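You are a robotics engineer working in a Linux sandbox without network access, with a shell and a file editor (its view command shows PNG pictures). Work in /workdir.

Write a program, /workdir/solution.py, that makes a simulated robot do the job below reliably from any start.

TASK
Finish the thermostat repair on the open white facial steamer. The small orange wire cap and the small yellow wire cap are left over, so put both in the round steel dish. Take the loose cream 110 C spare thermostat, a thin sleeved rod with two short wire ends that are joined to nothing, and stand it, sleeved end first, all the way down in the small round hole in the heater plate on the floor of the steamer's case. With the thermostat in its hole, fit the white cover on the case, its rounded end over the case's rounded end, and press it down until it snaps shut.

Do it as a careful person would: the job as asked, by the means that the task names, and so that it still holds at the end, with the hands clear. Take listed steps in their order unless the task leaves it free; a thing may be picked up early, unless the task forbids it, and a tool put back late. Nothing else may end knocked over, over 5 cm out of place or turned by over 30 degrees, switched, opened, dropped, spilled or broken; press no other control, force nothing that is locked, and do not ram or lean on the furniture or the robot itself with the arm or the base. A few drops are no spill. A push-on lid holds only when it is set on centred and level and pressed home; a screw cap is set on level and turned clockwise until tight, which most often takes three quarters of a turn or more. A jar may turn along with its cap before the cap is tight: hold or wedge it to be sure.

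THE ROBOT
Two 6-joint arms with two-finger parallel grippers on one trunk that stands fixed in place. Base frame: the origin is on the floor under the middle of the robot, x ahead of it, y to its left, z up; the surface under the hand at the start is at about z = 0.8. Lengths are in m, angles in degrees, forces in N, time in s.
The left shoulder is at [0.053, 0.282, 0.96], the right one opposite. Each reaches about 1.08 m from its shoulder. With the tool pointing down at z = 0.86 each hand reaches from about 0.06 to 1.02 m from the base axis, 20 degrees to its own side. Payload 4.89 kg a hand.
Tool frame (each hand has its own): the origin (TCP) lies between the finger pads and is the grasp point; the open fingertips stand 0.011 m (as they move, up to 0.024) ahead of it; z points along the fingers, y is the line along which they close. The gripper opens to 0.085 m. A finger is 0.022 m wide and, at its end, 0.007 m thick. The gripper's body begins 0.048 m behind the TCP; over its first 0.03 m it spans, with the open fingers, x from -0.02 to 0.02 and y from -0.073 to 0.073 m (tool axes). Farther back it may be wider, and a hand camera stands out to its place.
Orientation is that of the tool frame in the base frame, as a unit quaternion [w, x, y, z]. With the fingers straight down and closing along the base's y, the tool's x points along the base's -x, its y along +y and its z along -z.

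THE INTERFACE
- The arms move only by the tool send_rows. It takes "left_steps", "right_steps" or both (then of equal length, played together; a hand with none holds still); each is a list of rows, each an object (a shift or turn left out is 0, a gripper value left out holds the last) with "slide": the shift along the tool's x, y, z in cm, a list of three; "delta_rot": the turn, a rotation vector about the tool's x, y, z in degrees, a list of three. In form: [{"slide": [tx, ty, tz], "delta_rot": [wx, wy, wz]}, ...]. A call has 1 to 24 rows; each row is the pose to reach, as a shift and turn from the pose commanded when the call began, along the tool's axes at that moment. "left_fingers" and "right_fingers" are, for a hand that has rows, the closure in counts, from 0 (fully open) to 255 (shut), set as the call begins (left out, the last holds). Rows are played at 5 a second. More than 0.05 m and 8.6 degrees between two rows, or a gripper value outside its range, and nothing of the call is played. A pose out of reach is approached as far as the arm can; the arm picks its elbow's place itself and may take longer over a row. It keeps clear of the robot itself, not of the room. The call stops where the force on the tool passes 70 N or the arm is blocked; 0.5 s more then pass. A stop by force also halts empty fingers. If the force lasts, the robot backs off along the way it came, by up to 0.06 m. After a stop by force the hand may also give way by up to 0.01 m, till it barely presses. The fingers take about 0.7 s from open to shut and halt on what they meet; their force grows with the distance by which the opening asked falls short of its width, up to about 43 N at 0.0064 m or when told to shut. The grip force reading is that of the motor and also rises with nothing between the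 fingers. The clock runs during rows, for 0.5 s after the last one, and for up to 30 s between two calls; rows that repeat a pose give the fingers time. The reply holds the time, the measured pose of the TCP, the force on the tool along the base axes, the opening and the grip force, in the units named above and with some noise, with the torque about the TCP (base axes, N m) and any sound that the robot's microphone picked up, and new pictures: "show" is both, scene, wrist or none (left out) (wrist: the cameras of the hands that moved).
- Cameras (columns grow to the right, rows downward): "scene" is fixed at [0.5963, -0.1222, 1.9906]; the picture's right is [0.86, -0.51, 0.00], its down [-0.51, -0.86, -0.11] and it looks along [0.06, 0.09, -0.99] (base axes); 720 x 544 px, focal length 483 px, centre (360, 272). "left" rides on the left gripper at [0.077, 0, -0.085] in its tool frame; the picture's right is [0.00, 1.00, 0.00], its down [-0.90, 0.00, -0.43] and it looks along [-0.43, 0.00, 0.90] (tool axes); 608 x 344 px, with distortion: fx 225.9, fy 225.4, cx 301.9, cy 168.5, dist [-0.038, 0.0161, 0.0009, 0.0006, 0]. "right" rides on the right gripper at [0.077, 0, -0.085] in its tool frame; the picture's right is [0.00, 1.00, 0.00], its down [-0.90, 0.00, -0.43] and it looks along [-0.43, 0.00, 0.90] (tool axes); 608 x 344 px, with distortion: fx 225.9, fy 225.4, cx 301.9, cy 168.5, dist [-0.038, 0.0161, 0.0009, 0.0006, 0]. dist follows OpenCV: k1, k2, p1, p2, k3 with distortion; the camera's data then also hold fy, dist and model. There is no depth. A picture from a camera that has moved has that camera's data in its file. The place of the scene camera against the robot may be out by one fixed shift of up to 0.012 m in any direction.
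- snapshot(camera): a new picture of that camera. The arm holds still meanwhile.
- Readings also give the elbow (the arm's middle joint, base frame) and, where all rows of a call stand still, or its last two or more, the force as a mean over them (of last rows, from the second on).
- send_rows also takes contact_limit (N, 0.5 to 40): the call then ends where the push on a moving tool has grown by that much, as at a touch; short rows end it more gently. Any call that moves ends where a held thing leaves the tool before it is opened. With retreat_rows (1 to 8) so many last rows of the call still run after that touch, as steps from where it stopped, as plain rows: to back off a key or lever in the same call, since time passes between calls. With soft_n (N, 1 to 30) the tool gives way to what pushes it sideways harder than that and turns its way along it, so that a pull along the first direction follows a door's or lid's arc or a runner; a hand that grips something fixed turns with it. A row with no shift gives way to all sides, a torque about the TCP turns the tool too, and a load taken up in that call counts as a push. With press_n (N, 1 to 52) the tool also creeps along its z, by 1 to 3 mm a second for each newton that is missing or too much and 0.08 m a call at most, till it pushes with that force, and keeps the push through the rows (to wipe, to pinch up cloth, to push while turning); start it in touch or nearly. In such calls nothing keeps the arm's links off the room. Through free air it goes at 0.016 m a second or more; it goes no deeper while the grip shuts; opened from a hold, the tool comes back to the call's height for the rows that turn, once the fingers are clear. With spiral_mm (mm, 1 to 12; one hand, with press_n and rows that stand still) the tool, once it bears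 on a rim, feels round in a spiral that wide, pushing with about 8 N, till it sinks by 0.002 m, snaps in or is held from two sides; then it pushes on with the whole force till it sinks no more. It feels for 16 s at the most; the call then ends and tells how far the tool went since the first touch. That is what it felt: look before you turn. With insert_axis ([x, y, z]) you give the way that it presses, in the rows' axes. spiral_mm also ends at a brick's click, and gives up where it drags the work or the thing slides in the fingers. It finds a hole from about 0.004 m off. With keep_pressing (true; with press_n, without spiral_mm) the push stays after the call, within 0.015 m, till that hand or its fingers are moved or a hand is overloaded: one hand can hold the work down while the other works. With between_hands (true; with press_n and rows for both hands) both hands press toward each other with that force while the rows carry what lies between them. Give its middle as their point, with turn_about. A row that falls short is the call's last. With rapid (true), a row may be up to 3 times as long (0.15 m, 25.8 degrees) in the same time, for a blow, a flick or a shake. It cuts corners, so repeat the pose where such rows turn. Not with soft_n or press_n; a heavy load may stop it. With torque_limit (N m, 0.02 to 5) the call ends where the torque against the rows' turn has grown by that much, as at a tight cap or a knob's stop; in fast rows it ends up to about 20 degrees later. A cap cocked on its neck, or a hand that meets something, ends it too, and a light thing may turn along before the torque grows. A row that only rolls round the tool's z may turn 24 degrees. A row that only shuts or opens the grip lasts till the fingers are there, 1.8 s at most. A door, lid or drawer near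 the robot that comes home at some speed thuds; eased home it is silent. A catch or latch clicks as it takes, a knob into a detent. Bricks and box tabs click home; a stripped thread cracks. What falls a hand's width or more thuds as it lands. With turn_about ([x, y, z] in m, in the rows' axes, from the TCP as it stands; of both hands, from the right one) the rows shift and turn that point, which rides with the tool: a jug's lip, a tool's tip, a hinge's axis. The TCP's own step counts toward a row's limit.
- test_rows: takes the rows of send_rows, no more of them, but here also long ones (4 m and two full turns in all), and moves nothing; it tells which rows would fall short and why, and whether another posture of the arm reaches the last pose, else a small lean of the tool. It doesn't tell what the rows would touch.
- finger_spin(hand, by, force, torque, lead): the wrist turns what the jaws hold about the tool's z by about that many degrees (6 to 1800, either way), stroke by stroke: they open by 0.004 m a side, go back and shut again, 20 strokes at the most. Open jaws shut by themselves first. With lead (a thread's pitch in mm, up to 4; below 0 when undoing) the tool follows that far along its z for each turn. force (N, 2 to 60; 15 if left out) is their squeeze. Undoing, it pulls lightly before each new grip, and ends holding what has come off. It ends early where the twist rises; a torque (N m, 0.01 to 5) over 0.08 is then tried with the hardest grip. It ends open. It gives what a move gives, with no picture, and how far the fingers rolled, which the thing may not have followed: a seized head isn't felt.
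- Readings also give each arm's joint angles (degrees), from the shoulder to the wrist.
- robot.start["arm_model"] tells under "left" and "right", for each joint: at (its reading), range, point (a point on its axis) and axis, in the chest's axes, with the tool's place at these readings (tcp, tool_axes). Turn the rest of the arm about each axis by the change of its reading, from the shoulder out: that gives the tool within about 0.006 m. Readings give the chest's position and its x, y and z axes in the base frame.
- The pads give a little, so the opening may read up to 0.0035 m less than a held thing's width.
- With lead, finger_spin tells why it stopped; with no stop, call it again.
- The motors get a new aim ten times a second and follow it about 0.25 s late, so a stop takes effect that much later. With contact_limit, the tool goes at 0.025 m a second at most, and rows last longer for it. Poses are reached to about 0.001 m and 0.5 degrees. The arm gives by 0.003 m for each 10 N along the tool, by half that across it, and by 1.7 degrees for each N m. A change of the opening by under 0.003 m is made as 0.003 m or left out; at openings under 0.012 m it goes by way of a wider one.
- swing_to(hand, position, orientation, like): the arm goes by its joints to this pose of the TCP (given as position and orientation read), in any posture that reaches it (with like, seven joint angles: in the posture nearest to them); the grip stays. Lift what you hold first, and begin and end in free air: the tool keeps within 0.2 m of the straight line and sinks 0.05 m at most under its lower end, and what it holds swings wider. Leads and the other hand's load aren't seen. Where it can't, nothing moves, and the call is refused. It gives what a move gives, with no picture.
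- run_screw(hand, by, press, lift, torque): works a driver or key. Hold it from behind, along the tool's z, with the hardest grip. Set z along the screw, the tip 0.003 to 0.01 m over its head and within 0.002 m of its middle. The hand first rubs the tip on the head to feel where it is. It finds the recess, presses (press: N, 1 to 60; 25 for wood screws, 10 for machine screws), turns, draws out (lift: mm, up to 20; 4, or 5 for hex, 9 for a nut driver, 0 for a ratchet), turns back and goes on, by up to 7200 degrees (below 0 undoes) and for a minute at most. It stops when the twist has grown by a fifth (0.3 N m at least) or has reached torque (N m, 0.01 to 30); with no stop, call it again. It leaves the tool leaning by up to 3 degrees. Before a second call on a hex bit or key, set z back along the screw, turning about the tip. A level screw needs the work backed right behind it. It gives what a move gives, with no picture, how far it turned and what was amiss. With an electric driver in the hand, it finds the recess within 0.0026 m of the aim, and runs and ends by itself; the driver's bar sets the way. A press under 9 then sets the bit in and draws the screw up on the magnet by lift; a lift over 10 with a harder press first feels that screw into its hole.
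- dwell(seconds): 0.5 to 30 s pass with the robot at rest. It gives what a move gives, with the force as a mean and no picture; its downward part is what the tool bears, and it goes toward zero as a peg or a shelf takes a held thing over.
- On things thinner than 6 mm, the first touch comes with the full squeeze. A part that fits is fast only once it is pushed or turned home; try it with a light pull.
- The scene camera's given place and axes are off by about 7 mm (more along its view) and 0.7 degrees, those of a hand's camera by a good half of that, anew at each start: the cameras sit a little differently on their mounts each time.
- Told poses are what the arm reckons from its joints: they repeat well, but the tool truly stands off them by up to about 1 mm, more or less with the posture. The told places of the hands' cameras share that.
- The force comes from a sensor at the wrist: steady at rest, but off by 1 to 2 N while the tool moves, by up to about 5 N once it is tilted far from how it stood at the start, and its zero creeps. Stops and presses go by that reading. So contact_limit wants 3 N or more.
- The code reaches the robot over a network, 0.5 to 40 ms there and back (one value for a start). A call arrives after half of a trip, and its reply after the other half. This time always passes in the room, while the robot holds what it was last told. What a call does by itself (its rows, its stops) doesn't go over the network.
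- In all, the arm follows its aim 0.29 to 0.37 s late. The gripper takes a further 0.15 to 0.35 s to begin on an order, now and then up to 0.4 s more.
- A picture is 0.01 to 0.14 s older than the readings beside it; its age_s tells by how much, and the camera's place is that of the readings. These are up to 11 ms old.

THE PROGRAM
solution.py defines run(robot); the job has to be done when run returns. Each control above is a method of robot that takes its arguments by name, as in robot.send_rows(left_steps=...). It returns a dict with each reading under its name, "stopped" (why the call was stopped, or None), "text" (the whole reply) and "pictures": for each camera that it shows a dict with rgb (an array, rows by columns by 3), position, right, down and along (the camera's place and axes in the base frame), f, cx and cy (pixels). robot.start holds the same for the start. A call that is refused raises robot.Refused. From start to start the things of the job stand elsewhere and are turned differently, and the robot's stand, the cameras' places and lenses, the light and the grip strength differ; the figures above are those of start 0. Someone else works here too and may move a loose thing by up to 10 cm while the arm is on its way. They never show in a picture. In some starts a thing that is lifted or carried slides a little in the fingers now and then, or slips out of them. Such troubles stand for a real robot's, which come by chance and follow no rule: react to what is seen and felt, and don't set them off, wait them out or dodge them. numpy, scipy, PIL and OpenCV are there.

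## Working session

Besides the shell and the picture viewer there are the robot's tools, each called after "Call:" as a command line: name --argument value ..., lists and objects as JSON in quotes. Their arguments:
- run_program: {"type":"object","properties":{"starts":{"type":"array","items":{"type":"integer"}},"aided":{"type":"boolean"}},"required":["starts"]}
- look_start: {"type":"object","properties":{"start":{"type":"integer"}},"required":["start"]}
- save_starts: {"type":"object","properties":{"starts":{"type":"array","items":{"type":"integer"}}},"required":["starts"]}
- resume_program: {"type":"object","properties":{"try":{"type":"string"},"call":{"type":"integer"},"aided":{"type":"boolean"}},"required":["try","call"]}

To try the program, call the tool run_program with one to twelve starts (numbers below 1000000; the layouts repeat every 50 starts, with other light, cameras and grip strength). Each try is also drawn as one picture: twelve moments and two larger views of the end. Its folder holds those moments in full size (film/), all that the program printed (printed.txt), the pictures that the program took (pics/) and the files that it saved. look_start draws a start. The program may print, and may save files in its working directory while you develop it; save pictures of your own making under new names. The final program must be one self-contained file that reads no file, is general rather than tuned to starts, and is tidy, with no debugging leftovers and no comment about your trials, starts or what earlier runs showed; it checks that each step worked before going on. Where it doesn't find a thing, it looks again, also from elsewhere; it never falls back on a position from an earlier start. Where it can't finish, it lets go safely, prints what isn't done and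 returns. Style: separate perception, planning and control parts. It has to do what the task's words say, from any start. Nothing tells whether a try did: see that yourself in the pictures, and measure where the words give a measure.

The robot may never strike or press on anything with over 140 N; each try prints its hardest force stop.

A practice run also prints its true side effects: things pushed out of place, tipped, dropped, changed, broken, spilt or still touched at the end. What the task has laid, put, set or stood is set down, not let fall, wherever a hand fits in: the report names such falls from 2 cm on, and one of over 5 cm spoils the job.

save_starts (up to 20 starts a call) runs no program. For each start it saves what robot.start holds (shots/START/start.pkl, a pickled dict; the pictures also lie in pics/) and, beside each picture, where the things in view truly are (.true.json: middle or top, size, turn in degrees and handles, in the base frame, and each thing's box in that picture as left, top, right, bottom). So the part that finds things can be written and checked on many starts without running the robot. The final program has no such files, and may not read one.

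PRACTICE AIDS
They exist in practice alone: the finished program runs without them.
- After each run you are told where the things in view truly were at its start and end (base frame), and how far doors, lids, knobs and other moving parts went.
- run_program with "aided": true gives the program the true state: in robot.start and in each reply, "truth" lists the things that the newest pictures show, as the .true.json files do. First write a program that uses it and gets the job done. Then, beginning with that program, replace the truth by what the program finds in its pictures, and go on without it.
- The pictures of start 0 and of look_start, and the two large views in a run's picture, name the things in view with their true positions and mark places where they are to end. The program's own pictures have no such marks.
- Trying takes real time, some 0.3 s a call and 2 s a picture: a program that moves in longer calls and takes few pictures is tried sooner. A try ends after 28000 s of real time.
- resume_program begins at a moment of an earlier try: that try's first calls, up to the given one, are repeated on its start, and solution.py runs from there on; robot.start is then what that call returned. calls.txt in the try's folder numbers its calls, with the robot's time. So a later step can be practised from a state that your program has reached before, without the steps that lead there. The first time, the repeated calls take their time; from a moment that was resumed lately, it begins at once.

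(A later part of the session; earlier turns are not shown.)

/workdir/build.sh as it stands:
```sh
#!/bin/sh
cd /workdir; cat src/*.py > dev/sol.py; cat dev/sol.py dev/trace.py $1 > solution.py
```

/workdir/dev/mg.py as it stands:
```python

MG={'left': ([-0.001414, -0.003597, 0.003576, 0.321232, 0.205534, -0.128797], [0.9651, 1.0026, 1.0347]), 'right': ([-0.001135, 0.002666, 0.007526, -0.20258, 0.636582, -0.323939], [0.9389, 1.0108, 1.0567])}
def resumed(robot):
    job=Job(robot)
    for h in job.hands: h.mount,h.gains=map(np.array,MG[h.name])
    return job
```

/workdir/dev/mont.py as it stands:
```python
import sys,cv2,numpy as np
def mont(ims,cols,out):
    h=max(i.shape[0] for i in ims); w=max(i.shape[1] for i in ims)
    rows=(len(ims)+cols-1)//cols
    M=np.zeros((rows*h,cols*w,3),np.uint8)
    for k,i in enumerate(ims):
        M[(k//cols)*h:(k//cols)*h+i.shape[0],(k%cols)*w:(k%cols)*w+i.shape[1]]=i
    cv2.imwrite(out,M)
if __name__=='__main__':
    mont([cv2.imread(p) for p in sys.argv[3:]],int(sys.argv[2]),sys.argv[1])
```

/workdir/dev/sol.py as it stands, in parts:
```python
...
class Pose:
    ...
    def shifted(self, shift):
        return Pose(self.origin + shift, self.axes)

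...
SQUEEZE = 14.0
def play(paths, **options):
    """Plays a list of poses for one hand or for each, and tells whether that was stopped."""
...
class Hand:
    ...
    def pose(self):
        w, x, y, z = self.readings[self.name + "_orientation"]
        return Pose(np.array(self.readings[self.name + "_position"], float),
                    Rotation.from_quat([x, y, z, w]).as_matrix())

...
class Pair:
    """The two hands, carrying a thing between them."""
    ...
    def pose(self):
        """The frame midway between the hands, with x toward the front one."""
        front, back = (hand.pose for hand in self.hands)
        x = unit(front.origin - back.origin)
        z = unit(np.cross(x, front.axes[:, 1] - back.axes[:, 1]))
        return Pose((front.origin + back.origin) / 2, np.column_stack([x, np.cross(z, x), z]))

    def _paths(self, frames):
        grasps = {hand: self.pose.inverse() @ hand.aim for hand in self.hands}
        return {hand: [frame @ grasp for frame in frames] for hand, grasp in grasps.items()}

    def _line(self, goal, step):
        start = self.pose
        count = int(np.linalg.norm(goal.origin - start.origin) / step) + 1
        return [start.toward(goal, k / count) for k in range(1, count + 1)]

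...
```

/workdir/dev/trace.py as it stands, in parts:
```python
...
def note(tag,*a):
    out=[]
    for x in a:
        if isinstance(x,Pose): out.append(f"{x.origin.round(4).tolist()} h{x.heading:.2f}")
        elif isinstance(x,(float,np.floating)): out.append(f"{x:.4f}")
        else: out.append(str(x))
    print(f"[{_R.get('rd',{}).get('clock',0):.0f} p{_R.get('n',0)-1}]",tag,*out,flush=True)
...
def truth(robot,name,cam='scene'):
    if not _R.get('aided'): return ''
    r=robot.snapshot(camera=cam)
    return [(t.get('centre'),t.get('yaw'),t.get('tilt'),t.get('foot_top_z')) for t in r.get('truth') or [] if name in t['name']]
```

```bash
cd /workdir && cat src/2a_camera.py src/2b_outline.py src/2c_small.py src/2d_things.py
```

```text
# ---------------------------------------------------------------------------------------
# Perception: cameras
# ---------------------------------------------------------------------------------------

OPEN_FINGER = np.array([[0.0, 1.0], [0.22, 0.70], [0.30, 0.56], [0.40, 0.56], [0.40, 0.70],
                        [0.34, 0.88], [0.5, 0.88], [0.5, 1.0]])     # as shares of the picture


def free_of_gripper(shape, opening):
    """A mask of the pixels in which a hand camera does not see its own gripper."""
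    height, width = shape
    free = np.ones(shape, np.uint8)
    if opening < 0.08:
        free[int(0.56 * height):] = 0
    for finger in (OPEN_FINGER, OPEN_FINGER * [-1, 1] + [1, 0]):
        cv2.fillPoly(free, [np.int32(finger * [width, height])], 0)
    return free


@dataclass(frozen=True, eq=False)
class View:
    """A picture with its camera, whose axes are the picture's right, down and along."""
    rgb: np.ndarray
    free: np.ndarray
    camera: Pose
    lens: np.ndarray
    distortion: np.ndarray

    @staticmethod
    def from_picture(picture, opening):
        u, _, v = np.linalg.svd(np.column_stack([picture[k] for k in ("right", "down", "along")]))
        lens = np.array([[picture["f"], 0, picture["cx"]],
                         [0, picture.get("fy", picture["f"]), picture["cy"]], [0, 0, 1]], float)
        rgb = np.ascontiguousarray(picture["rgb"])
        return View(rgb, free_of_gripper(rgb.shape[:2], opening),
                    Pose(np.array(picture["position"], float), u @ v), lens,
                    np.array(picture.get("dist", np.zeros(5)), float))

    def corrected(self, mount, gains):
        """The view with its camera shifted and turned on its mount, and its colours balanced."""
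        unclipped = np.clip((255.0 - self.rgb.max(axis=2, keepdims=True)) / 20, 0, 1)
        balanced = self.rgb * (1 + (gains - 1) * unclipped)
        return replace(self, camera=self.camera @ Pose(mount[:3], rotation(mount[3:])),
                       rgb=np.uint8(np.clip(balanced + 0.5, 0, 255)))

    def project(self, points):
        local = self.camera.local(points)
        depth = np.maximum(local[..., 2], 1e-6)
        x, y = np.clip(local[..., 0] / depth, -3, 3), np.clip(local[..., 1] / depth, -3, 3)
        k1, k2, p1, p2, k3 = self.distortion
        r2 = x * x + y * y
        radial = 1 + r2 * (k1 + r2 * (k2 + r2 * k3))
        bent = np.stack([x * radial + 2 * p1 * x * y + p2 * (r2 + 2 * x * x),
                         y * radial + 2 * p2 * x * y + p1 * (r2 + 2 * y * y)], axis=-1)
        return bent * np.diag(self.lens)[:2] + self.lens[:2, 2]

    def local_rays(self, pixels):
        pixels = np.asarray(pixels, float).reshape(-1, 1, 2)
        flat = cv2.undistortPointsIter(pixels, self.lens, self.distortion, None, None,
                                       (3, 30, 1e-9)).reshape(-1, 2)
        return unit(np.column_stack([flat, np.ones(len(flat))]))

    def sample(self, points):
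        """The colours at a two-dimensional array of points, and which of them are in sight."""
        pixels = self.project(points).astype(np.float32)
        colours = cv2.remap(self.rgb.astype(np.float32), pixels, None, cv2.INTER_CUBIC,
                            borderMode=cv2.BORDER_REPLICATE)
        seen = cv2.remap(self.free, pixels, None, cv2.INTER_NEAREST) > 0
        return np.clip(colours, 0, 255), seen


def matched_rays(views):
    """Pairs of view numbers, and of rays in camera axes, that show the same spot."""
    sift = cv2.SIFT_create(nfeatures=1500, contrastThreshold=0.01)
    features = {}
    for number, view in enumerate(views):
        grey = cv2.cvtColor(view.rgb, cv2.COLOR_RGB2GRAY) / 255.0
        spots, descriptors = sift.detectAndCompute(np.uint8(255 * grey ** 0.6), view.free)
        if len(spots) > 2:
            features[number] = view.local_rays([spot.pt for spot in spots]), descriptors
    numbers, rays = [], []
    for i, j in itertools.combinations(features, 2):
        for best, second in cv2.BFMatcher().knnMatch(features[i][1], features[j][1], k=2):
            if best.distance < 0.75 * second.distance:
                numbers.append((i, j))
                rays.append((features[i][0][best.queryIdx], features[j][0][best.trainIdx]))
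    return np.array(numbers), np.array(rays)


def calibrate_mount(views):
    """The shift and turn of a hand camera on its mount that make its views agree."""
    numbers, rays = matched_rays(views)
    if len(numbers) < 200:
        raise Trouble("the hand camera's pictures have too little in common to calibrate it")
    origins = np.array([view.camera.origin for view in views])
    axes = np.array([view.camera.axes for view in views])
    spread = np.repeat([0.004, 0.4], 3)

    def misses(mount, chosen):
        pairs = numbers[chosen]
        a, b = np.einsum("nkij,nkj->kni", (axes @ rotation(mount[3:]))[pairs], rays[chosen])
        baseline = np.diff((origins + axes @ mount[:3])[pairs], axis=1)[:, 0]
        scale = np.sqrt(np.sum(np.cross(baseline, a) ** 2 + np.cross(baseline, b) ** 2, axis=1))
        return views[0].lens[0, 0] * np.sum(np.cross(a, b) * baseline, axis=1) / (scale + 1e-9)

    mount = np.zeros(6)
    for limit in (12.0, 5.0, 2.0, 1.2, 1.0):
        chosen = np.abs(misses(mount, slice(None))) < limit
        mount = robust_fit(lambda trial: misses(trial, chosen), mount, spread, 0.5 * limit)
    return mount


def calibrate_colours(views):
    """The gains that make the darker greys of the views neutral."""
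    pixels = np.vstack([view.rgb[view.free > 0][::11] for view in views]).astype(float)
    bright, dim = pixels.max(axis=1), pixels.min(axis=1)
    greys = pixels[(dim > 0.65 * bright) & (bright > 25) & (bright < 140)]
    return 1 / np.median(greys / greys.mean(axis=1, keepdims=True), axis=0)


# ---------------------------------------------------------------------------------------
# Perception: large things, by their outlines
# ---------------------------------------------------------------------------------------

BENCH_AREA = (0.15, 1.10, -0.75, 0.75)      # least and greatest x, least and greatest y


def around(point, radius):
    return point[0] - radius, point[0] + radius, point[1] - radius, point[1] + radius


def level_grid(area, z, cell):
    """Points of a level plane, with x growing along the columns and y along the rows."""
    x, y = np.meshgrid(np.arange(area[0], area[1], cell), np.arange(area[2], area[3], cell))
    return np.stack([x, y, np.full_like(x, z)], axis=-1)


def edge_maps(views, grid, bins):
    """For each of so many directions, how well the views agree on an edge across it."""
    total = np.zeros((bins, *grid.shape[:2]), np.float32)
    count = np.zeros(grid.shape[:2], np.float32)
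    for view in views:
        colours, seen = view.sample(grid)
        seen = cv2.erode(np.uint8(seen), np.ones((5, 5))).astype(np.float32)
        image = cv2.GaussianBlur(np.log(colours + 20), None, 0.7)
        dx, dy = (cv2.Sobel(image, -1, *order, scale=1 / 8) for order in ((1, 0), (0, 1)))
        xx, yy, xy = (product.mean(axis=2) for product in (dx * dx, dy * dy, dx * dy))
        for k in range(bins):
            angle = 2 * np.pi * k / bins
            total[k] += seen * ((xx - yy) * np.cos(angle) + 2 * xy * np.sin(angle)) / (xx + yy + 0.003)
        count += seen
    return total / (count + 0.3 * np.sqrt(len(views)))


def search_outline(views, shape, z, area, headings, cell=0.004, bins=16):
    """The level pose at height z in which the outline best matches edges, and its score."""
    margin = int(np.abs(shape.points).max() * 1.4 / cell)
    grid = level_grid(np.add(area, np.array([-1, 1, -1, 1]) * margin * cell), z, cell)
    maps = [cv2.blur(m, (2, 2)) for m in edge_maps(views, grid, bins)]
    rows, columns = (size - 2 * margin for size in grid.shape[:2])
    best = None, -1.0
    for heading in headings:
        frame = Pose.level(np.zeros(3), heading)
        offsets = np.rint(frame.world(shape.points[::2]) / cell + 0.5).astype(int) + margin
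        kinds = np.rint(bearing(frame.world(shape.normals[::2]).T) * bins / 180).astype(int) % bins
        score = sum(maps[k][y:y + rows, x:x + columns] for (x, y, _), k in zip(offsets, kinds))
        row, column = np.unravel_index(np.argmax(score), score.shape)
        if score[row, column] / len(kinds) > best[1]:
            best = (Pose.level(grid[row + margin, column + margin], heading),
                    score[row, column] / len(kinds))
    return best


def find_edges(view, points, normals, reach):
    """Where a pale body ends, within reach of each point along its normal, and which were found."""
    step = 0.00025
    offsets = np.arange(-reach - 0.002, reach + 0.002, step)
    tangents = np.cross(UP, normals)
    lines = points[:, None] + offsets[:, None] * normals[:, None]
    samples = [view.sample(lines + side * tangents[:, None]) for side in (-0.0012, 0, 0.0012)]
    colours = np.mean([colour for colour, _ in samples], axis=0)
    seen = np.all([mask for _, mask in samples], axis=(0, 2))
    slope = np.gradient(cv2.GaussianBlur(colours, (9, 1), 1.6), axis=1) * 0.001 / step
    tint = np.stack([slope[..., 0] - slope[..., 1], slope[..., 2] - slope[..., 1]], axis=-1)
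    strength = np.hypot(np.maximum(-slope.mean(axis=2), 0), np.linalg.norm(tint, axis=2))
    peak = np.argmax(strength * np.exp(-0.5 * (offsets / (1.2 * reach)) ** 2), axis=1)
    weights = np.maximum(strength - 0.6 * strength[np.arange(len(peak)), peak, None], 0)
    weights *= np.abs(offsets - offsets[peak, None]) < 0.0016
    found = weights @ offsets / (weights.sum(axis=1) + 1e-9)
    strong = strength[np.arange(len(peak)), peak] > 8
    return points + found[:, None] * normals, seen, seen & strong & (np.abs(found) < reach)


LEVEL = (0.02, 0.02, 1e-5, 1e-3, 1e-3, 10.0)    # how far a fit may shift and turn a pose


def fit_outline(views, shape, guess, freedom=LEVEL, reaches=(0.008, 0.003, 0.002)):
    """Refines a pose on the silhouette; also gives the share of the outline that agrees."""
    spread = np.append(freedom, 0.0005)

    def posed(change):
        return guess @ Pose(change[:3], rotation(change[3:6]))

    change = np.zeros(7)
    for reach in reaches:
        pose, sightings, in_sight = posed(change), [], 0
        for view in views:
            points = shape.silhouette(pose.local(view.camera.origin))
            normals = shape.normals @ pose.axes.T
            edges, seen, found = find_edges(view, pose.world(points), normals, reach)
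            planes = unit(np.cross(np.cross(UP, normals), edges - view.camera.origin))
            planes *= np.sign(np.sum(planes * normals, axis=1))[:, None]
            sightings.append(np.hstack([points, planes, edges])[found])
            in_sight += seen.sum()
        points, planes, edges = np.hsplit(np.vstack(sightings), 3)
        if len(points) < 20:
            return guess, 0.0

        def misses(trial):
            return np.sum((posed(trial).world(points) - edges) * planes, axis=1) + trial[6]

        change = robust_fit(misses, change, spread, 0.15 * reach)
    return posed(change), np.sum(np.abs(misses(change)) < 0.001) / in_sight


# ---------------------------------------------------------------------------------------
# Perception: small things, by their colours
# ---------------------------------------------------------------------------------------

@dataclass(frozen=True, eq=False)
class Sighting:
    """A rod seen from `eye`, with its direction and how well it fits what is looked for."""
    centre: np.ndarray
    along: np.ndarray
    eye: np.ndarray
    score: float


def colour_mask(view, rod, grid):
    """Which points of a grid have about the rod's colour, the colours, and which are in sight."""
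    colours, seen = view.sample(grid)
    hue, saturation, brightness = cv2.split(cv2.cvtColor(colours / 255, cv2.COLOR_RGB2HSV))
    warm = ((hue > 12) & (hue < 100)) | (saturation < 0.08)
    mask = (seen & warm & (brightness > rod.brightness)
            & (saturation >= rod.saturation[0]) & (saturation <= rod.saturation[1]))
    return cv2.morphologyEx(np.uint8(mask), cv2.MORPH_CLOSE, np.ones((3, 3))), colours, seen


def sight_rods(view, rod, grid):
    """The blobs on a level grid that have the rod's colour and size."""
    mask, colours, seen = colour_mask(view, rod, grid)
    border = cv2.erode(np.uint8(seen), np.ones((5, 5)), borderValue=0) == 0
    count, labels, stats, _ = cv2.connectedComponentsWithStats(mask)
    cell = np.linalg.norm(grid[0, 1] - grid[0, 0])
    sizes = stats[:, cv2.CC_STAT_AREA] * cell ** 2 / (rod.length * rod.width)
    for label in np.flatnonzero((sizes > 0.4) & (sizes < 2.6)):
        blob = labels == label
        centre = grid[blob].mean(axis=0)
        variances, axes = np.linalg.eigh(np.cov(grid[blob].T))
        (width, length), (across, along) = np.sqrt(12 * np.abs(variances[1:])), axes.T[1:]
        sight = unit(centre - view.camera.origin)
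        colour = np.median(colours[blob], axis=0)[None, None] / 255
        tone, tint, brightness = cv2.cvtColor(colour, cv2.COLOR_RGB2HSV).ravel()
        if border[blob].any() or sight[2] > -0.55 or tint < 0.05 or not rod.hue[0] < tone <= rod.hue[1]:
            continue
        widened = rod.width * np.hypot(1, sight @ across / sight[2])
        misfit = np.hypot(np.log(length / rod.length) / 0.2, np.log(width / widened + 1e-9) / 0.3)
        if misfit < 2:
            yield Sighting(centre, along, view.camera.origin,
                           np.exp(-0.25 * misfit ** 2) * brightness ** 2)


def meeting_point(sightings):
    """Where the lines of sight meet; where they are nearly parallel, it keeps its height."""
    matrix = 0.03 * np.outer(UP, UP)
    vector = matrix @ sightings[0].centre
    for sighting in sightings:
        sight = unit(sighting.centre - sighting.eye)
        matrix = matrix + np.eye(3) - np.outer(sight, sight)
        vector = vector + sighting.eye - sight * (sight @ sighting.eye)
    return np.linalg.solve(matrix, vector)


def find_rod(views, rod, area, allowed, z=BENCH_Z + 0.007):
    """The level pose of the best rod in the area, with x along it, or None.

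    Only sightings that are `allowed` count, and marks that lie flat on the bench do not.
    """
    grid = level_grid(area, z, np.clip((area[1] - area[0]) / 500, 0.0005, 0.0014))
    sightings = [s for view in views for s in sight_rods(view, rod, grid) if allowed(s)]
    best, best_score = None, 0.0
    for first in sightings:
        group = [s for s in sightings if np.linalg.norm(s.centre - first.centre) < 0.012]
        centre = meeting_point(group)
        score = sum(s.score for s in group)
        if centre[2] > BENCH_Z + 0.0015 and score > best_score:
            along = sum(s.score * s.along * np.sign(s.along @ first.along) for s in group)
            best, best_score = Pose.level(centre, bearing(along)), score
    return best


def frame_grid(frame, half_length, half_width, cell):
    """Points of a frame's xy-plane, with its origin in the middle."""
    x, y = (cell * np.arange(-round(half / cell), round(half / cell) + 1)
            for half in (half_length, half_width))
    return frame.world(np.stack(np.broadcast_arrays(x, y[:, None], 0.0), axis=-1))


def fit_sleeve(view, guess, reach, turns):
    """The thermostat in the xy-plane of a guessed frame, and how plain it is.

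    The frame has its origin in the middle of the sleeve, and x toward the wires.
    """
    cell, half = 0.0004, THERMOSTAT.length / 2
    x, y, _ = frame_grid(Pose.level(np.zeros(3), 0), half + 0.006, 0.0068, cell).T
    sleeve = (np.abs(x) < half) & (np.abs(y) < THERMOSTAT.width / 2)
    metal = ((x < -half) & (np.abs(y) < 0.0029)) * 0.6 + ((x > half) & (np.abs(y) < 0.0024)) * 0.2
    template = np.float32([sleeve + metal, sleeve]).T.copy()
    rows, columns = template.shape[0] // 2, template.shape[1] // 2
    best = guess, -1.0
    for turn in turns:
        frame = guess @ Pose.level(np.zeros(3), turn)
        grid = frame_grid(frame, reach + columns * cell, reach + rows * cell, cell)
        colours, _ = view.sample(grid)
        cream = np.clip(colours[..., :2].min(axis=2) - colours[..., 2], 0, 25)
        match = cv2.matchTemplate(cv2.merge([colours[..., 1] / 6, cream]), template,
                                  cv2.TM_CCOEFF_NORMED)
        _, score, _, (column, row) = cv2.minMaxLoc(match)
        if score > best[1]:
            best = Pose(grid[row + rows, column + columns], frame.axes), score
    return best


def toward_wires(view, sleeve):
    """The level sleeve's frame, turned so that x points to the end with the wires."""
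    def wire_marks(frame):
        beyond = frame.shifted(frame.axes[:, 0] * (THERMOSTAT.length / 2 + 0.0145))
        colours, _ = view.sample(frame_grid(beyond, 0.005, 0.008, 0.0004))
        across = colours.mean(axis=1)
        middle = np.abs(np.linspace(-0.008, 0.008, len(across))) < 0.0035
        return np.abs(across[middle] - np.median(across[~middle], axis=0)).mean()

    return max((sleeve, Pose.level(sleeve.origin, sleeve.heading + 180)), key=wire_marks)


def hole_plainness(views, case):
    """How plainly the best of the views shows an empty dark hole at its place in the case."""
    cell, radius = 0.00025, HOLE_RADIUS + 0.003
    disc = frame_grid(Pose.level(np.zeros(3), 0), radius, radius, cell)
    template = np.float32(np.linalg.norm(disc, axis=2) > HOLE_RADIUS)
    grid = frame_grid(Pose(case.world(HOLE), case.axes), radius + 0.002, radius + 0.002, cell)
    images = [np.log(colours.mean(axis=2) + 10)
              for colours, seen in (view.sample(grid) for view in views) if seen.all()]
    return max((cv2.matchTemplate(image, template, cv2.TM_CCOEFF_NORMED).max() for image in images),
               default=0.0)


def behind_steamer(case, sighting):
    """Whether the line of sight runs into the open case or through it."""
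    eye, point = case.local(sighting.eye), case.local(sighting.centre)
    at_rim = point + (eye - point) * point[2] / (point[2] - eye[2])
    return bool(np.all(np.sum((at_rim - RIM.points) * RIM.normals, axis=1) < 0.004))


# ---------------------------------------------------------------------------------------
# Perception: the things of the job.  Each finder gives a pose, or None.
# ---------------------------------------------------------------------------------------

ALL_HEADINGS = range(0, 360, 4)


def find_outline(views, shape, z, area, headings):
    """Searches for a level outline and refines it."""
    guess, _ = search_outline(views, shape, z + shape.wall[-1, 1] / 3, area, headings)
    pose, share = fit_outline(views, shape, guess.at_height(z), reaches=(0.012, 0.006, 0.003, 0.002))
    return pose if share > 0.5 else None


def find_case(views, area):
    return find_outline(views, RIM, RIM_Z, area, ALL_HEADINGS)


def find_cover(views, area):
    return find_outline(views, COVER, BENCH_Z + COVER_FEET, area, ALL_HEADINGS)


def measure_cover(views, guess):
    """The cover near a guessed pose; either of its ends may also be a little higher or lower."""
    cover, share = fit_outline(views, COVER, guess, freedom=(0.02, 0.02, 0.003, 1e-3, 0.5, 10.0))
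    note("share", share)
    return cover if share > 0.5 else None


def looks_open(view, case):
    """Whether the dark inside of the case is to be seen."""
    colours, _ = view.sample(frame_grid(case, 0.05, 0.03, 0.002))
    note("dark", np.mean(colours.max(axis=2) < 90))
    return np.mean(colours.max(axis=2) < 90) > 0.15


def find_cover_on_case(view, case):
    return find_outline([view], COVER, RIM_Z + 0.003, around(case.origin, 0.05),
                        case.heading + np.arange(-30, 31, 3))


def find_dish(views, area):
    return find_outline(views, DISH, DISH_RIM_Z, area, [0])


def count_caps_in_dish(view, dish):
    """Goes by the area of their colours, as they may lie against each other."""
    cell = 0.0005
    grid = level_grid(around(dish.origin, DISH_RADIUS), DISH_FLOOR_Z + CAP.width / 2, cell)
    mask, _, _ = colour_mask(view, CAP, grid)
    inside = np.linalg.norm((grid - dish.origin)[..., :2], axis=2) < 0.8 * DISH_RADIUS
    note("area", mask[inside].sum() * cell ** 2 / (CAP.length * CAP.width))
    return int(mask[inside].sum() * cell ** 2 / (CAP.length * CAP.width) + 0.55)


def is_in_dish(point, dish):
    return np.linalg.norm((point - dish.origin)[:2]) < DISH_RADIUS


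def find_loose_cap(views, area, case, dish):
    """A wire cap that is neither in the steamer nor in the dish."""
    return find_rod(views, CAP, area,
                    lambda s: not behind_steamer(case, s) and not is_in_dish(s.centre, dish))


def find_thermostat(views, area, case):
    return find_rod(views, THERMOSTAT, area, lambda s: not behind_steamer(case, s))


def measure_thermostat(view, rough):
    """The frame of the thermostat that lies on the bench, from a close view."""
    lying = toward_wires(view, rough.at_height(BENCH_Z + THERMOSTAT.width / 2))
    sleeve, score = fit_sleeve(view, lying, 0.006, range(-6, 7))
    return sleeve if score > 0.6 else None
```

```bash
cd /workdir && cat dev/trace.py dev/mkmg.py dev/x.py dev/show.py; ls runs | tail -12; ls runs/036_start37; tail -40 runs/036_start37/calls.txt | cut -c1-200 | head -5
```

```text
import pickle as _pk, time as _tm
np.set_printoptions(precision=4, suppress=True, linewidth=200)
_R={}
def note(tag,*a):
    out=[]
    for x in a:
        if isinstance(x,Pose): out.append(f"{x.origin.round(4).tolist()} h{x.heading:.2f}")
        elif isinstance(x,(float,np.floating)): out.append(f"{x:.4f}")
        else: out.append(str(x))
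    print(f"[{_R.get('rd',{}).get('clock',0):.0f} p{_R.get('n',0)-1}]",tag,*out,flush=True)
_look=Hand.look; _init=Hand.__init__; _play0=play
def _init2(s,robot,name,rd): _init(s,robot,name,rd); _R['rd']=rd; _R['aided']='truth' in rd
def _look2(s):
    v=_look(s); n=_R.get('n',0); _R['n']=n+1
    _pk.dump(dict(rgb=v.rgb,free=v.free,camera=(v.camera.origin,v.camera.axes),lens=v.lens,dist=v.distortion,hand=s.name,tool=(s.pose.origin,s.pose.axes),width=s.opening,mount=s.mount,gains=s.gains,truth=s.readings.get('truth')),open(f'p{n}.pkl','wb'))
    return v
def play(paths,**k):
    a0={s:s.aim for s in paths}
    try: return _play0(paths,**k)
    finally:
      for s,poses in paths.items():
        r=s.readings
        if (r.get('stopped') and not (k.get('contact_limit') and 'as much as was asked' in r['stopped'])) or r.get('heard'): note('   !',s.name,r.get('stopped'),r.get('heard'),s.pose,s.opening)
        e=s.pose.origin-poses[-1].origin
        if r.get('stopped'):
            d=unit(poses[-1].origin-a0[s].origin+1e-9); e=e-d*(e@d)
        if np.linalg.norm(e)>(0.003 if len(poses)<3 else 0.008) and len(paths)==1 and not k.get('press_n'): note('   off',s.name,(e*1e3).round(1),s.pose,r[s.name+'_joint angles'],r[s.name+'_ft_force'],len(poses),k)
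        r.pop('heard',None)
Hand.look=_look2; Hand.__init__=_init2
def truth(robot,name,cam='scene'):
    if not _R.get('aided'): return ''
    r=robot.snapshot(camera=cam)
    return [(t.get('centre'),t.get('yaw'),t.get('tilt'),t.get('foot_top_z')) for t in r.get('truth') or [] if name in t['name']]
import sys,pickle,glob,re
run=sys.argv[1]; M={}
for f in sorted(glob.glob(f'/workdir/runs/{run}/p*.pkl'),key=lambda f:int(re.findall(r'p(\d+)\.pkl',f)[0])):
    p=pickle.load(open(f,'rb')); M[p['hand']]=([round(float(x),6) for x in p['mount']],[round(float(x),4) for x in p['gains']])
open('/workdir/dev/mg.py','w').write(f'''
MG={M}
def resumed(robot):
    job=Job(robot)
    for h in job.hands: h.mount,h.gains=map(np.array,MG[h.name])
    return job
''')
print(M)

def run(robot):
    job=resumed(robot); L,R=job.hands
    job.room=Room(Pose.level([0.6458,0.0934,0.945],90.12))
    print(job.attempt(job.fit_cover)); job.clear_hands()
import sys,pickle,cv2,numpy as np
sys.path.insert(0,'/workdir/dev')
from mont import mont
# show.py out cols scale dir names... ; name may have :x0,y0,x1,y1 crop
out,cols,sc,d=sys.argv[1],int(sys.argv[2]),float(sys.argv[3]),sys.argv[4]
import os
g=float(os.environ.get('G',1))
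ims=[]
for n in sys.argv[5:]:
    crop=None
    if ':' in n: n,c=n.split(':'); crop=list(map(int,c.split(',')))
    if os.path.exists(f'{d}/{n}.pkl'): im=pickle.load(open(f'{d}/{n}.pkl','rb'))['rgb'][...,::-1]
    else: im=cv2.imread(f'{d}/{n}' + ('' if n.endswith('.png') else '.png'))
    if crop: im=im[crop[1]:crop[3],crop[0]:crop[2]]
    im=cv2.resize(im,None,fx=sc,fy=sc,interpolation=cv2.INTER_CUBIC)
    if g!=1: im=(255*(im/255.)**g).astype(np.uint8)
    cv2.putText(im,n,(4,14),0,0.5,(0,255,0),1); ims.append(im)
mont(ims,cols,'/workdir/view/'+out+'.png')
031_start4
031_start48
032_start4
033_start4
034_start4
035_start4
036_start1
036_start2
036_start26
036_start37
036_start48
036_start5
calls.txt
film
film.png
p0.pkl
p1.pkl
p10.pkl
p11.pkl
p12.pkl
p13.pkl
p14.pkl
p15.pkl
p16.pkl
p17.pkl
p18.pkl
p19.pkl
p2.pkl
p20.pkl
p21.pkl
p22.pkl
p23.pkl
p24.pkl
p25.pkl
p26.pkl
p27.pkl
p28.pkl
p29.pkl
p3.pkl
p30.pkl
p31.pkl
p32.pkl
p33.pkl
p34.pkl
p35.pkl
p36.pkl
p37.pkl
p38.pkl
p39.pkl
p4.pkl
p40.pkl
p41.pkl
p42.pkl
p43.pkl
p44.pkl
p45.pkl
p46.pkl
p47.pkl
p48.pkl
p49.pkl
p5.pkl
p50.pkl
p51.pkl
p52.pkl
p53.pkl
p54.pkl
p55.pkl
p56.pkl
p57.pkl
p58.pkl
p59.pkl
p6.pkl
p60.pkl
p61.pkl
p62.pkl
p63.pkl
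p64.pkl
p65.pkl
p66.pkl
p67.pkl
p7.pkl
p8.pkl
p9.pkl
pics
printed.txt
solution.py
359 491.7 s send_rows
360 491.7 s snapshot
361 492.8 s send_rows
362 497.4 s send_rows
363 497.4 s test_rows
```

```bash
cd /workdir && cut -c1-260 runs/036_start37/printed.txt | tail -45; grep -n "" runs/036_start37/calls.txt | sed -n '225,300p' | cut -d: -f2 | tr '\n' ';'
```

```text
[287 p35] bench [0.8853, -0.3036, 0.8229] h97.87
[291 p35] gripped [0.8866, -0.3118, 0.8231] h97.87 0.0100
[314 p35] slid [0.8616, -0.0856, 0.8286] h91.78 0.0100
[331 p37] share 1.0000
[331 p37] staged [0.8659, -0.2033, 0.809] h91.96 [0.8652, -0.2041, 0.8108] h91.64 [ 0.  -1.3 -0.3] [([0.865, -0.206, 0.819], -88.0, 1, [0.8, 0.837])]
[341 p37] bench [0.8597, -0.0688, 0.8295] h-88.38
[350 p37] bench [0.8677, -0.3421, 0.8222] h91.35
[357 p37] span 0.2553 [0.866, -0.2046, 0.8272] h91.32
[358 p39] share 0.9926
[358 p39] held [0.8664, -0.2006, 0.8302] h91.40 [0.0037, -0.0003, -0.0164] h-0.09 [-0.   -0.81 -0.09] [([0.866, -0.202, 0.838], -89.0, 1, [0.82, 0.856])]
[361 p39] carried 0.2548 [-0.0001 -0.0002  0.0001] -0.0432 [([0.865, -0.173, 0.982], -89.0, 1, [0.964, 1.0])]
[369 p39]    off left [  0.8 -23.9   0.3] [0.694, 0.1084, 1.0186] h-89.56 [3.4, 24.3, 0.0, 86.0, 112.9, 54.8, 94.6] [1.1, 1.0, 1.3] 3 {}
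[370 p39]    off left [  0.8 -23.9   0.2] [0.694, 0.1084, 1.0185] h-89.56 [3.4, 24.3, 0.0, 86.0, 112.9, 54.7, 94.6] [0.7, 0.9, 0.9] 2 {}
[372 p39]    off right [ 0.3 24.9  0.8] [0.6948, -0.1262, 1.0228] h90.09 [3.1, 23.6, 0.0, 84.5, 110.1, 59.0, 93.6] [0.6, -0.8, -1.1] 3 {}
[373 p39]    off right [ 0.4 24.9  0.8] [0.6949, -0.1262, 1.0228] h90.12 [3.1, 23.7, 0.0, 84.6, 110.2, 59.0, 93.6] [0.7, -1.0, -1.3] 2 {}
Trouble: the hands lost their hold on the way.
[393 p41] close steamer None
[397 p42] close steamer None
[402 p43] close steamer None
Trouble: the steamer is no longer where it was seen.
[416 p45] close steamer None
[419 p46] close steamer None
[424 p47] close steamer None
Trouble: the steamer is no longer where it was seen.
[438 p49] close steamer None
[442 p50] close steamer None
[447 p51] close steamer None
Trouble: the steamer is no longer where it was seen.
[460 p53] close steamer None
[464 p54] close steamer None
[469 p55] close steamer None
Trouble: the steamer is no longer where it was seen.
[483 p57] close steamer None
[487 p58] close steamer None
[492 p59] close steamer None
Trouble: the steamer is no longer where it was seen.
[505 p61] close steamer None
[509 p62] close steamer None
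[514 p63] close steamer None
Trouble: the steamer is no longer where it was seen.
[528 p65] close steamer None
[532 p66] close steamer None
[536 p67] close steamer None
Trouble: the steamer is no longer where it was seen.
Not done: fit the cover and snap it shut.
225 314.3 s send_rows;226 315.6 s send_rows;227 317.6 s send_rows;228 319.2 s send_rows;229 319.2 s test_rows;230 320.9 s send_rows;231 322.7 s send_rows;232 323.9 s send_rows;233 324.9 s send_rows;234 324.9 s test_rows;235 329.6 s send_rows;236 331.2 s send_rows;237 331.2 s snapshot;238 331.2 s snapshot;239 331.2 s snapshot;240 336.7 s send_rows;241 338.9 s send_rows;242 340.6 s send_rows;243 341.6 s send_rows;244 342.6 s send_rows;245 343.6 s send_rows;246 347.9 s send_rows;247 349.9 s send_rows;248 350.9 s send_rows;249 351.9 s send_rows;250 352.9 s send_rows;251 354.4 s send_rows;252 356.6 s send_rows;253 357.8 s send_rows;254 357.8 s snapshot;255 357.8 s snapshot;256 357.9 s snapshot;257 357.9 s test_rows;258 357.9 s test_rows;259 361.3 s send_rows;260 361.3 s snapshot;261 366.1 s send_rows;262 367.6 s send_rows;263 368.8 s send_rows;264 369.8 s send_rows;265 371.0 s send_rows;266 372.3 s send_rows;267 373.3 s send_rows;268 374.5 s send_rows;269 376.1 s send_rows;270 379.9 s send_rows;271 381.5 s send_rows;272 385.1 s send_rows;273 385.1 s test_rows;274 389.6 s send_rows;275 390.8 s send_rows;276 390.8 s snapshot;277 390.9 s test_rows;278 391.9 s send_rows;279 393.3 s send_rows;280 393.3 s snapshot;281 393.4 s test_rows;282 394.6 s send_rows;283 397.0 s send_rows;284 397.0 s snapshot;285 397.1 s test_rows;286 398.1 s send_rows;287 401.9 s send_rows;288 401.9 s snapshot;289 403.1 s send_rows;290 407.7 s send_rows;291 407.7 s test_rows;292 411.9 s send_rows;293 413.1 s send_rows;294 413.1 s snapshot;295 413.2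 s test_rows;296 414.2 s send_rows;297 415.7 s send_rows;298 415.7 s snapshot;299 415.7 s test_rows;300 417.0 s send_rows;
```

```bash
cd /workdir && for s in 26 5 1 2; do echo == $s; grep -n -A8 "staged" runs/036_start$s/printed.txt | cut -c1-230 | head -14; done
```

```text
== 26
44:[324 p40] staged [0.816, -0.2541, 0.809] h92.02 [0.816, -0.255, 0.813] h92.18 [ 0.  -1.2  0.2] [([0.816, -0.257, 0.819], -88.0, 1, [0.8, 0.837])]
45-[334 p40] bench [0.809, -0.1195, 0.8299] h-87.87
46-[343 p40] bench [0.8209, -0.3928, 0.8235] h92.07
47-[348 p40] span 0.2552 [0.8168, -0.2555, 0.828] h91.86
48-[349 p42] share 1.0000
49-[349 p42] held [0.8172, -0.2535, 0.8291] h91.65 [0.0013, -0.0003, -0.0183] h-0.31 [ 0.    0.01 -0.31] [([0.818, -0.253, 0.838], -88.0, 1, [0.82, 0.856])]
50-[352 p42] carried 0.2546 [-0.0005 -0.0002  0.0002] -0.0923 [([0.816, -0.224, 0.983], -88.0, 1, [0.965, 1.002])]
51-[360 p42]    off left [  0.2 -59.8  -1.1] [0.643, 0.0235, 1.0204] h-89.27 [11.7, 22.2, 0.0, 90.2, 120.9, 55.9, 105.0] [0.9, -1.5, -2.4] 3 {}
52-[361 p42]    off left [  0.3 -59.7  -1.1] [0.6431, 0.0236, 1.0204] h-89.27 [11.7, 22.2, 0.0, 90.2, 120.9, 55.9, 105.0] [0.7, -1.5, -2.4] 2 {}
== 5
46:[333 p41] staged [0.8155, -0.1545, 0.809] h91.95 [0.8148, -0.1552, 0.8133] h91.84 [ 0.  -1.7 -0.1] [([0.815, -0.156, 0.819], -88.0, 1, [0.8, 0.837])]
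47-[343 p41] bench [0.8068, -0.0187, 0.8302] h-87.88
48-[344 p41]    off left [-3.6 -0.6 -0.5] [0.8068, -0.0187, 0.8302] h-87.88 [12.8, 55.4, 0.0, 62.4, 126.3, 58.1, 107.1] [-0.6, -0.2, 0.4] 2 {}
49-[345 p41]    off left [-3.6 -0.6 -0.5] [0.8068, -0.0187, 0.8302] h-87.88 [12.8, 55.4, 0.0, 62.4, 126.3, 58.1, 107.1] [-0.5, -0.1, 0.5] 2 {}
50-[352 p41] bench [0.8196, -0.2933, 0.8232] h91.94
51-[357 p41] span 0.2550 [0.8159, -0.1562, 0.8276] h91.75
52-[358 p43] share 1.0000
53-[358 p43] held [0.8161, -0.1541, 0.8307] h91.43 [0.0016, -0.0002, -0.0166] h-0.37 [ 0.    0.19 -0.37] [([0.816, -0.154, 0.838], -89.0, 1, [0.82, 0.856])]
54-[362 p43] carried 0.2548 [ 0.0006 -0.0003  0.0004] -0.4280 [([0.816, -0.124, 0.982], -89.0, 1, [0.964, 1.0])]
== 1
50:[338 p43] staged [0.8162, -0.2036, 0.809] h91.97 [0.8173, -0.204, 0.8127] h92.27 [ 0.  -1.6  0.3] [([0.817, -0.206, 0.819], -88.0, 1, [0.8, 0.837])]
51-[348 p43] bench [0.8121, -0.0656, 0.8305] h-87.61
52-[357 p43] bench [0.8222, -0.3417, 0.8241] h92.05
53-[362 p43] span 0.2549 [0.8176, -0.2046, 0.8285] h92.09
54-[363 p45] share 1.0000
55-[363 p45] held [0.818, -0.2007, 0.8317] h91.47 [0.0036, -0.0004, -0.0165] h-0.53 [ 0.   -0.2  -0.53] [([0.818, -0.202, 0.839], -88.0, 1, [0.821, 0.856])]
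56-[367 p45] carried 0.2553 [-0.0007 -0.0001 -0.0005] 0.2004 [([0.817, -0.172, 0.98], -88.0, 1, [0.962, 0.999])]
57-[375 p45]    off left [ -0.9 -63.1  -0.6] [0.643, 0.0692, 1.0196] h-89.16 [7.7, 19.8, 0.0, 92.7, 118.0, 56.0, 100.2] [0.9, -1.4, -2.3] 3 {}
58-[376 p45]    off left [ -0.9 -63.1  -0.7] [0.643, 0.0692, 1.0195] h-89.16 [7.7, 19.8, 0.0, 92.7, 118.0, 56.0, 100.2] [1.2, -1.5, -2.4] 2 {}
== 2
44:[328 p43] staged [0.816, -0.2055, 0.809] h91.98 [0.8167, -0.2081, 0.8141] h92.29 [ 0.  -0.9  0.3] [([0.817, -0.209, 0.819], -88.0, 1, [0.8, 0.837])]
45-[337 p43] bench [0.8137, -0.0721, 0.8299] h-88.06
46-[347 p43] bench [0.8221, -0.3472, 0.8232] h91.62
47-[351 p43] span 0.2538 [0.8179, -0.2096, 0.828] h92.03
48-[352 p45] share 0.9905
49-[352 p45] held [0.8181, -0.2076, 0.8318] h91.26 [0.0015, -0.0003, -0.0157] h-0.84 [ 0.   -0.35 -0.84] [([0.818, -0.207, 0.838], -88.0, 1, [0.82, 0.856])]
50-[356 p45] carried 0.2539 [-0.0004  0.0007  0.0002] -0.0008 [([0.817, -0.177, 0.981], -88.0, 1, [0.962, 0.999])]
51-[364 p45]    off left [  1.7 -18.8  -0.8] [0.6433, 0.1128, 1.017] h-89.27 [3.4, 17.7, 0.0, 95.6, 116.6, 55.3, 95.2] [1.3, 0.7, -0.6] 3 {}
52-[365 p45]    off left [  1.7 -18.8  -1. ] [0.6433, 0.1128, 1.0168] h-89.36 [3.4, 17.7, 0.0, 95.6, 116.6, 55.3, 95.2] [1.5, 0.6, -0.7] 2 {}
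```

```bash
cd /workdir && python3 dev/mkmg.py 036_start37 && cat > dev/x.py <<'EOF'

def st(tag,pair):
    L,R=pair.hands; r=L.readings
    note(tag,pair.span,pair.pose,r['left_ft_force'],r['right_ft_force'],r['left_wrist_torque'],r['right_wrist_torque'],truth(L.robot,'cover'))
def run(robot):
    job=resumed(robot); L,R=job.hands
    pair=Pair(L,R); st('start',pair)
    goal=pair.pose.shifted(np.array([-0.171,0.163,0]))
    frames=pair._line(goal,0.012)
    for k in range(0,len(frames),2):
        play(pair._paths(frames[k:k+2]),between_hands=True,press_n=SQUEEZE); st('seg',pair)
        if k==0: print(L.readings['text'])
        if pair.span<0.245: break
EOF
./build.sh "dev/mg.py dev/x.py"
```

```text
{'left': ([-0.000289, -0.00337, -0.002252, 0.096457, 0.214866, -0.251284], [0.8988, 1.0192, 1.1037]), 'right': ([-0.002299, 0.003666, -0.000365, -0.235961, 0.363848, -0.441427], [0.9167, 1.0085, 1.0889])}
```

Call:
resume_program --try "036_start37" --call 260 --aided true

```text
start 37: the program ran to its end; ended at 372 s after 21 calls; force stops 0; side effects: steamer/cap is still touched; picture: runs/037_start37/film.png
truly, at the start (base frame, m): wire cap middle [0.944, 0.317, 0.81], turned 96.0 degrees; steel parts dish middle [0.414, 0.083, 0.821], turned -3.0 degrees; wire cap middle [0.952, 0.277, 0.81], turned 79.0 degrees; spare thermostat middle [0.451, -0.15, 0.804], turned 90.0 degrees; facial steamer middle [0.695, -0.007, 0.875], turned -90.0 degrees; heat knob middle [0.595, -0.024, 0.889], turned to 35.0 degrees (shut -35.0, open 35.0); steam nozzle middle [0.695, -0.25, 0.87], turned to 0.0 degrees (shut 0.0, open 90.0); steamer power switch middle [0.592, 0.031, 0.884], turned to -25.0 degrees (shut -25.0, open 25.0); wired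 thermostat middle [0.646, -0.032, 0.844], turned 177.0 degrees; thermostat lead middle [0.664, -0.004, 0.861]; red wire splice middle [0.705, 0.002, 0.882], turned 106.0 degrees; red wire middle [0.696, 0.04, 0.884]; blue wire middle [0.711, 0.064, 0.871]; heater wire middle [0.712, 0.048, 0.857]; insulating tape middle [0.755, 0.195, 0.814], turned -70.0 degrees; insulating tape middle [0.7, 0.335, 0.814], turned 50.0 degrees
truly, at the end (base frame, m): wire cap middle [0.421, 0.099, 0.819], turned 62.0 degrees; steel parts dish middle [0.414, 0.083, 0.821], turned -3.0 degrees; wire cap middle [0.405, 0.069, 0.819], turned 63.0 degrees; spare thermostat middle [0.723, 0.01, 0.85], turned -169.0 degrees; facial steamer middle [0.695, -0.007, 0.875], turned -90.0 degrees; steamer cover middle [0.694, -0.01, 0.982], turned -89.0 degrees; red wire middle [0.697, 0.04, 0.884]; red wire splice middle [0.707, 0.001, 0.882], turned 106.0 degrees; steam nozzle middle [0.695, -0.25, 0.87], turned to 0.0 degrees (shut 0.0, open 90.0); steamer power switch middle [0.592, 0.031, 0.884], turned to -25.0 degrees (shut -25.0, open 25.0); heat knob middle [0.595, -0.024, 0.889], turned to 35.0 degrees (shut -35.0, open 35.0); insulating tape middle [0.755, 0.195, 0.814], turned -70.0 degrees; foam mat middle [0.771, 0.147, 0.802], turned -86.0 degrees; insulating tape middle [0.7, 0.335, 0.814], turned 50.0 degrees; bit screwdriver middle [0.879, -0.03, 0.817], turned 104.0 degrees; burnt thermostat middle [0.915, 0.214, 0.809], turned 107.0 degrees
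truly, parts that move: heat knob turns from -35 (shut) to 35 (open) degrees: 35 at the start, 35 to 35 on the way, 35 at the end; steam nozzle turns from 0 (shut) to 90 (open) degrees: 0 at the start, 0 to 0 on the way, 0 at the end; steamer power switch turns from -25 (shut) to 25 (open) degrees: -25 at the start, -25 to -25 on the way, -25 at the end; fuse test button slides from 0 (shut) to 2 (open) mm: -0 at the start, -0 to -0 on the way, -0 at the end; breaker test button slides from 0 (shut) to 2 (open) mm: -0 at the start, -0 to -0 on the way, -0 at the end; outlet breaker turns from -25 (shut) to 25 (open) degrees: 25 at the start, 25 to 25 on the way, 25 at the end; work lamp switch turns from -25 (shut) to 25 (open) degrees: 25 at the start, 25 to 25 on the way, 25 at the end; soldering station dial turns from 0 (shut) to 270 (open) degrees: 0 at the start, 0 to 0 on the way, 0 at the end
lock: 362.4
left_position: [0.8453, -0.0313, 0.9935]
left_orientation: [0.197, 0.688, -0.669, 0.201]
left_ft_force: [-0.1, 13.1, 1.4]
left_wrist_torque: [0.1, 0.08, -0.11]
left_gripper_width: 0.0405
left_grasp_force: 0.5
left_joint angles: [13.2, 54.2, 0.0, 39.8, 103.2, 58.5, 107.4]
left_elbow: [0.3939, 0.3348, 1.2092]
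right_position: [0.8512, -0.2863, 0.9872]
right_orientation: [-0.201, 0.673, 0.684, 0.196]
right_ft_force: [1.6, -13.1, -1.6]
right_wrist_torque: [0.07, 0.07, 0.06]
right_gripper_width: 0.0508
right_grasp_force: 0.8
right_joint angles: [-9.5, 44.2, 0.0, 54.9, 92.4, 58.0, 77.6]
right_elbow: [0.353, -0.4619, 1.2651]
left joints allow a turn about the tool's z of: [280.0, -60.0]
right joints allow a turn about the tool's z of: [90.0, -250.0]
chest position: [0.0001, -0.0002, 0.96]
chest axes: [[1.0, 0.0, -0.0001], [0.0, 1.0, 0.0], [0.0001, 0.0, 1.0]]
[363 p-1] seg 0.2551 [0.8315, -0.1424, 0.9904] h91.62 [-0.1, 11.2, 0.9] [1.5, -12.0, -1.8] [0.2, 0.04, -0.09] [0.06, 0.13, 0.03] [([0.831, -0.14, 0.982], -89.0, 1, [0.964, 0.999])]
[364 p-1] seg 0.2551 [0.8142, -0.1256, 0.9907] h91.55 [-0.4, 12.0, 0.6] [1.4, -12.4, -1.4] [0.1, 0.01, -0.08] [0.03, 0.08, 0.03] [([0.814, -0.124, 0.982], -89.0, 1, [0.964, 1.0])]
[366 p-1] seg 0.2550 [0.797, -0.11, 0.9908] h91.51 [-0.2, 11.0, 0.3] [1.6, -11.5, -1.4] [0.08, 0.05, -0.1] [0.05, 0.12, 0.03] [([0.797, -0.108, 0.982], -89.0, 1, [0.965, 0.999])]
[366 p-1] seg 0.2553 [0.7798, -0.093, 0.9901] h91.44 [0.0, 12.6, 1.3] [2.2, -12.4, -1.4] [0.13, 0.1, -0.13] [0.0, 0.16, 0.07] [([0.78, -0.091, 0.981], -89.0, 1, [0.963, 0.999])]
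[368 p-1] seg 0.2550 [0.763, -0.0773, 0.9904] h91.64 [-0.2, 12.1, -0.1] [1.5, -11.4, -1.6] [-0.05, 0.09, -0.04] [0.01, 0.06, 0.05] [([0.763, -0.075, 0.982], -89.0, 1, [0.963, 1.0])]
[369 p-1] seg 0.2548 [0.7455, -0.0612, 0.9906] h91.39 [-0.6, 12.0, 1.1] [2.0, -12.4, -1.4] [0.17, 0.04, -0.1] [0.02, 0.11, 0.01] [([0.745, -0.059, 0.982], -89.0, 1, [0.964, 0.999])]
[370 p-1] seg 0.2549 [0.729, -0.044, 0.9903] h91.60 [0.2, 10.9, 1.3] [1.4, -11.4, -1.6] [0.2, 0.07, -0.08] [0.06, 0.1, 0.06] [([0.729, -0.042, 0.982], -89.0, 1, [0.964, 0.999])]
[371 p-1] seg 0.2550 [0.7119, -0.0281, 0.9907] h91.39 [-0.1, 11.1, 0.0] [2.0, -11.3, -1.3] [0.07, 0.09, -0.18] [0.03, 0.14, -0.02] [([0.712, -0.026, 0.982], -89.0, 1, [0.965, 0.999])]
[372 p-1] seg 0.2548 [0.6941, -0.0121, 0.9909] h91.60 [-0.4, 12.2, 1.0] [1.8, -12.3, -2.0] [0.1, -0.01, -0.07] [0.07, 0.16, 0.0] [([0.694, -0.01, 0.982], -89.0, 1, [0.963, 1.001])]
```

```bash
cd /workdir && cat > dev/x.py <<'EOF'

def st(tag,pair):
    L,R=pair.hands; r=L.readings
    note(tag,pair.span,pair.pose,r['left_ft_force'],r['right_ft_force'],truth(L.robot,'cover'))
def run(robot):
    job=resumed(robot); L,R=job.hands
    pair=Pair(L,R); st('start',pair)
    d=np.array([-0.171,0.163,0])
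    def leg(tag,shift,step,**k):
        goal=pair.pose.shifted(shift)
        play(pair._paths(pair._line(goal,step)+[goal]),**k); st(tag,pair)
        return pair.span>0.25
    for tag,step,k in [('plain6',0.006,{}),('plain12',0.012,{}),('bh6',0.006,dict(between_hands=True,press_n=14)),('bh12',0.012,dict(between_hands=True,press_n=14))]:
        if not (leg(tag,d,step,**k) and leg(tag,-d,step,**k)): break
    print(L.readings['text'][:600])
EOF
./build.sh "dev/mg.py dev/x.py"
```

```text
(no output)
```

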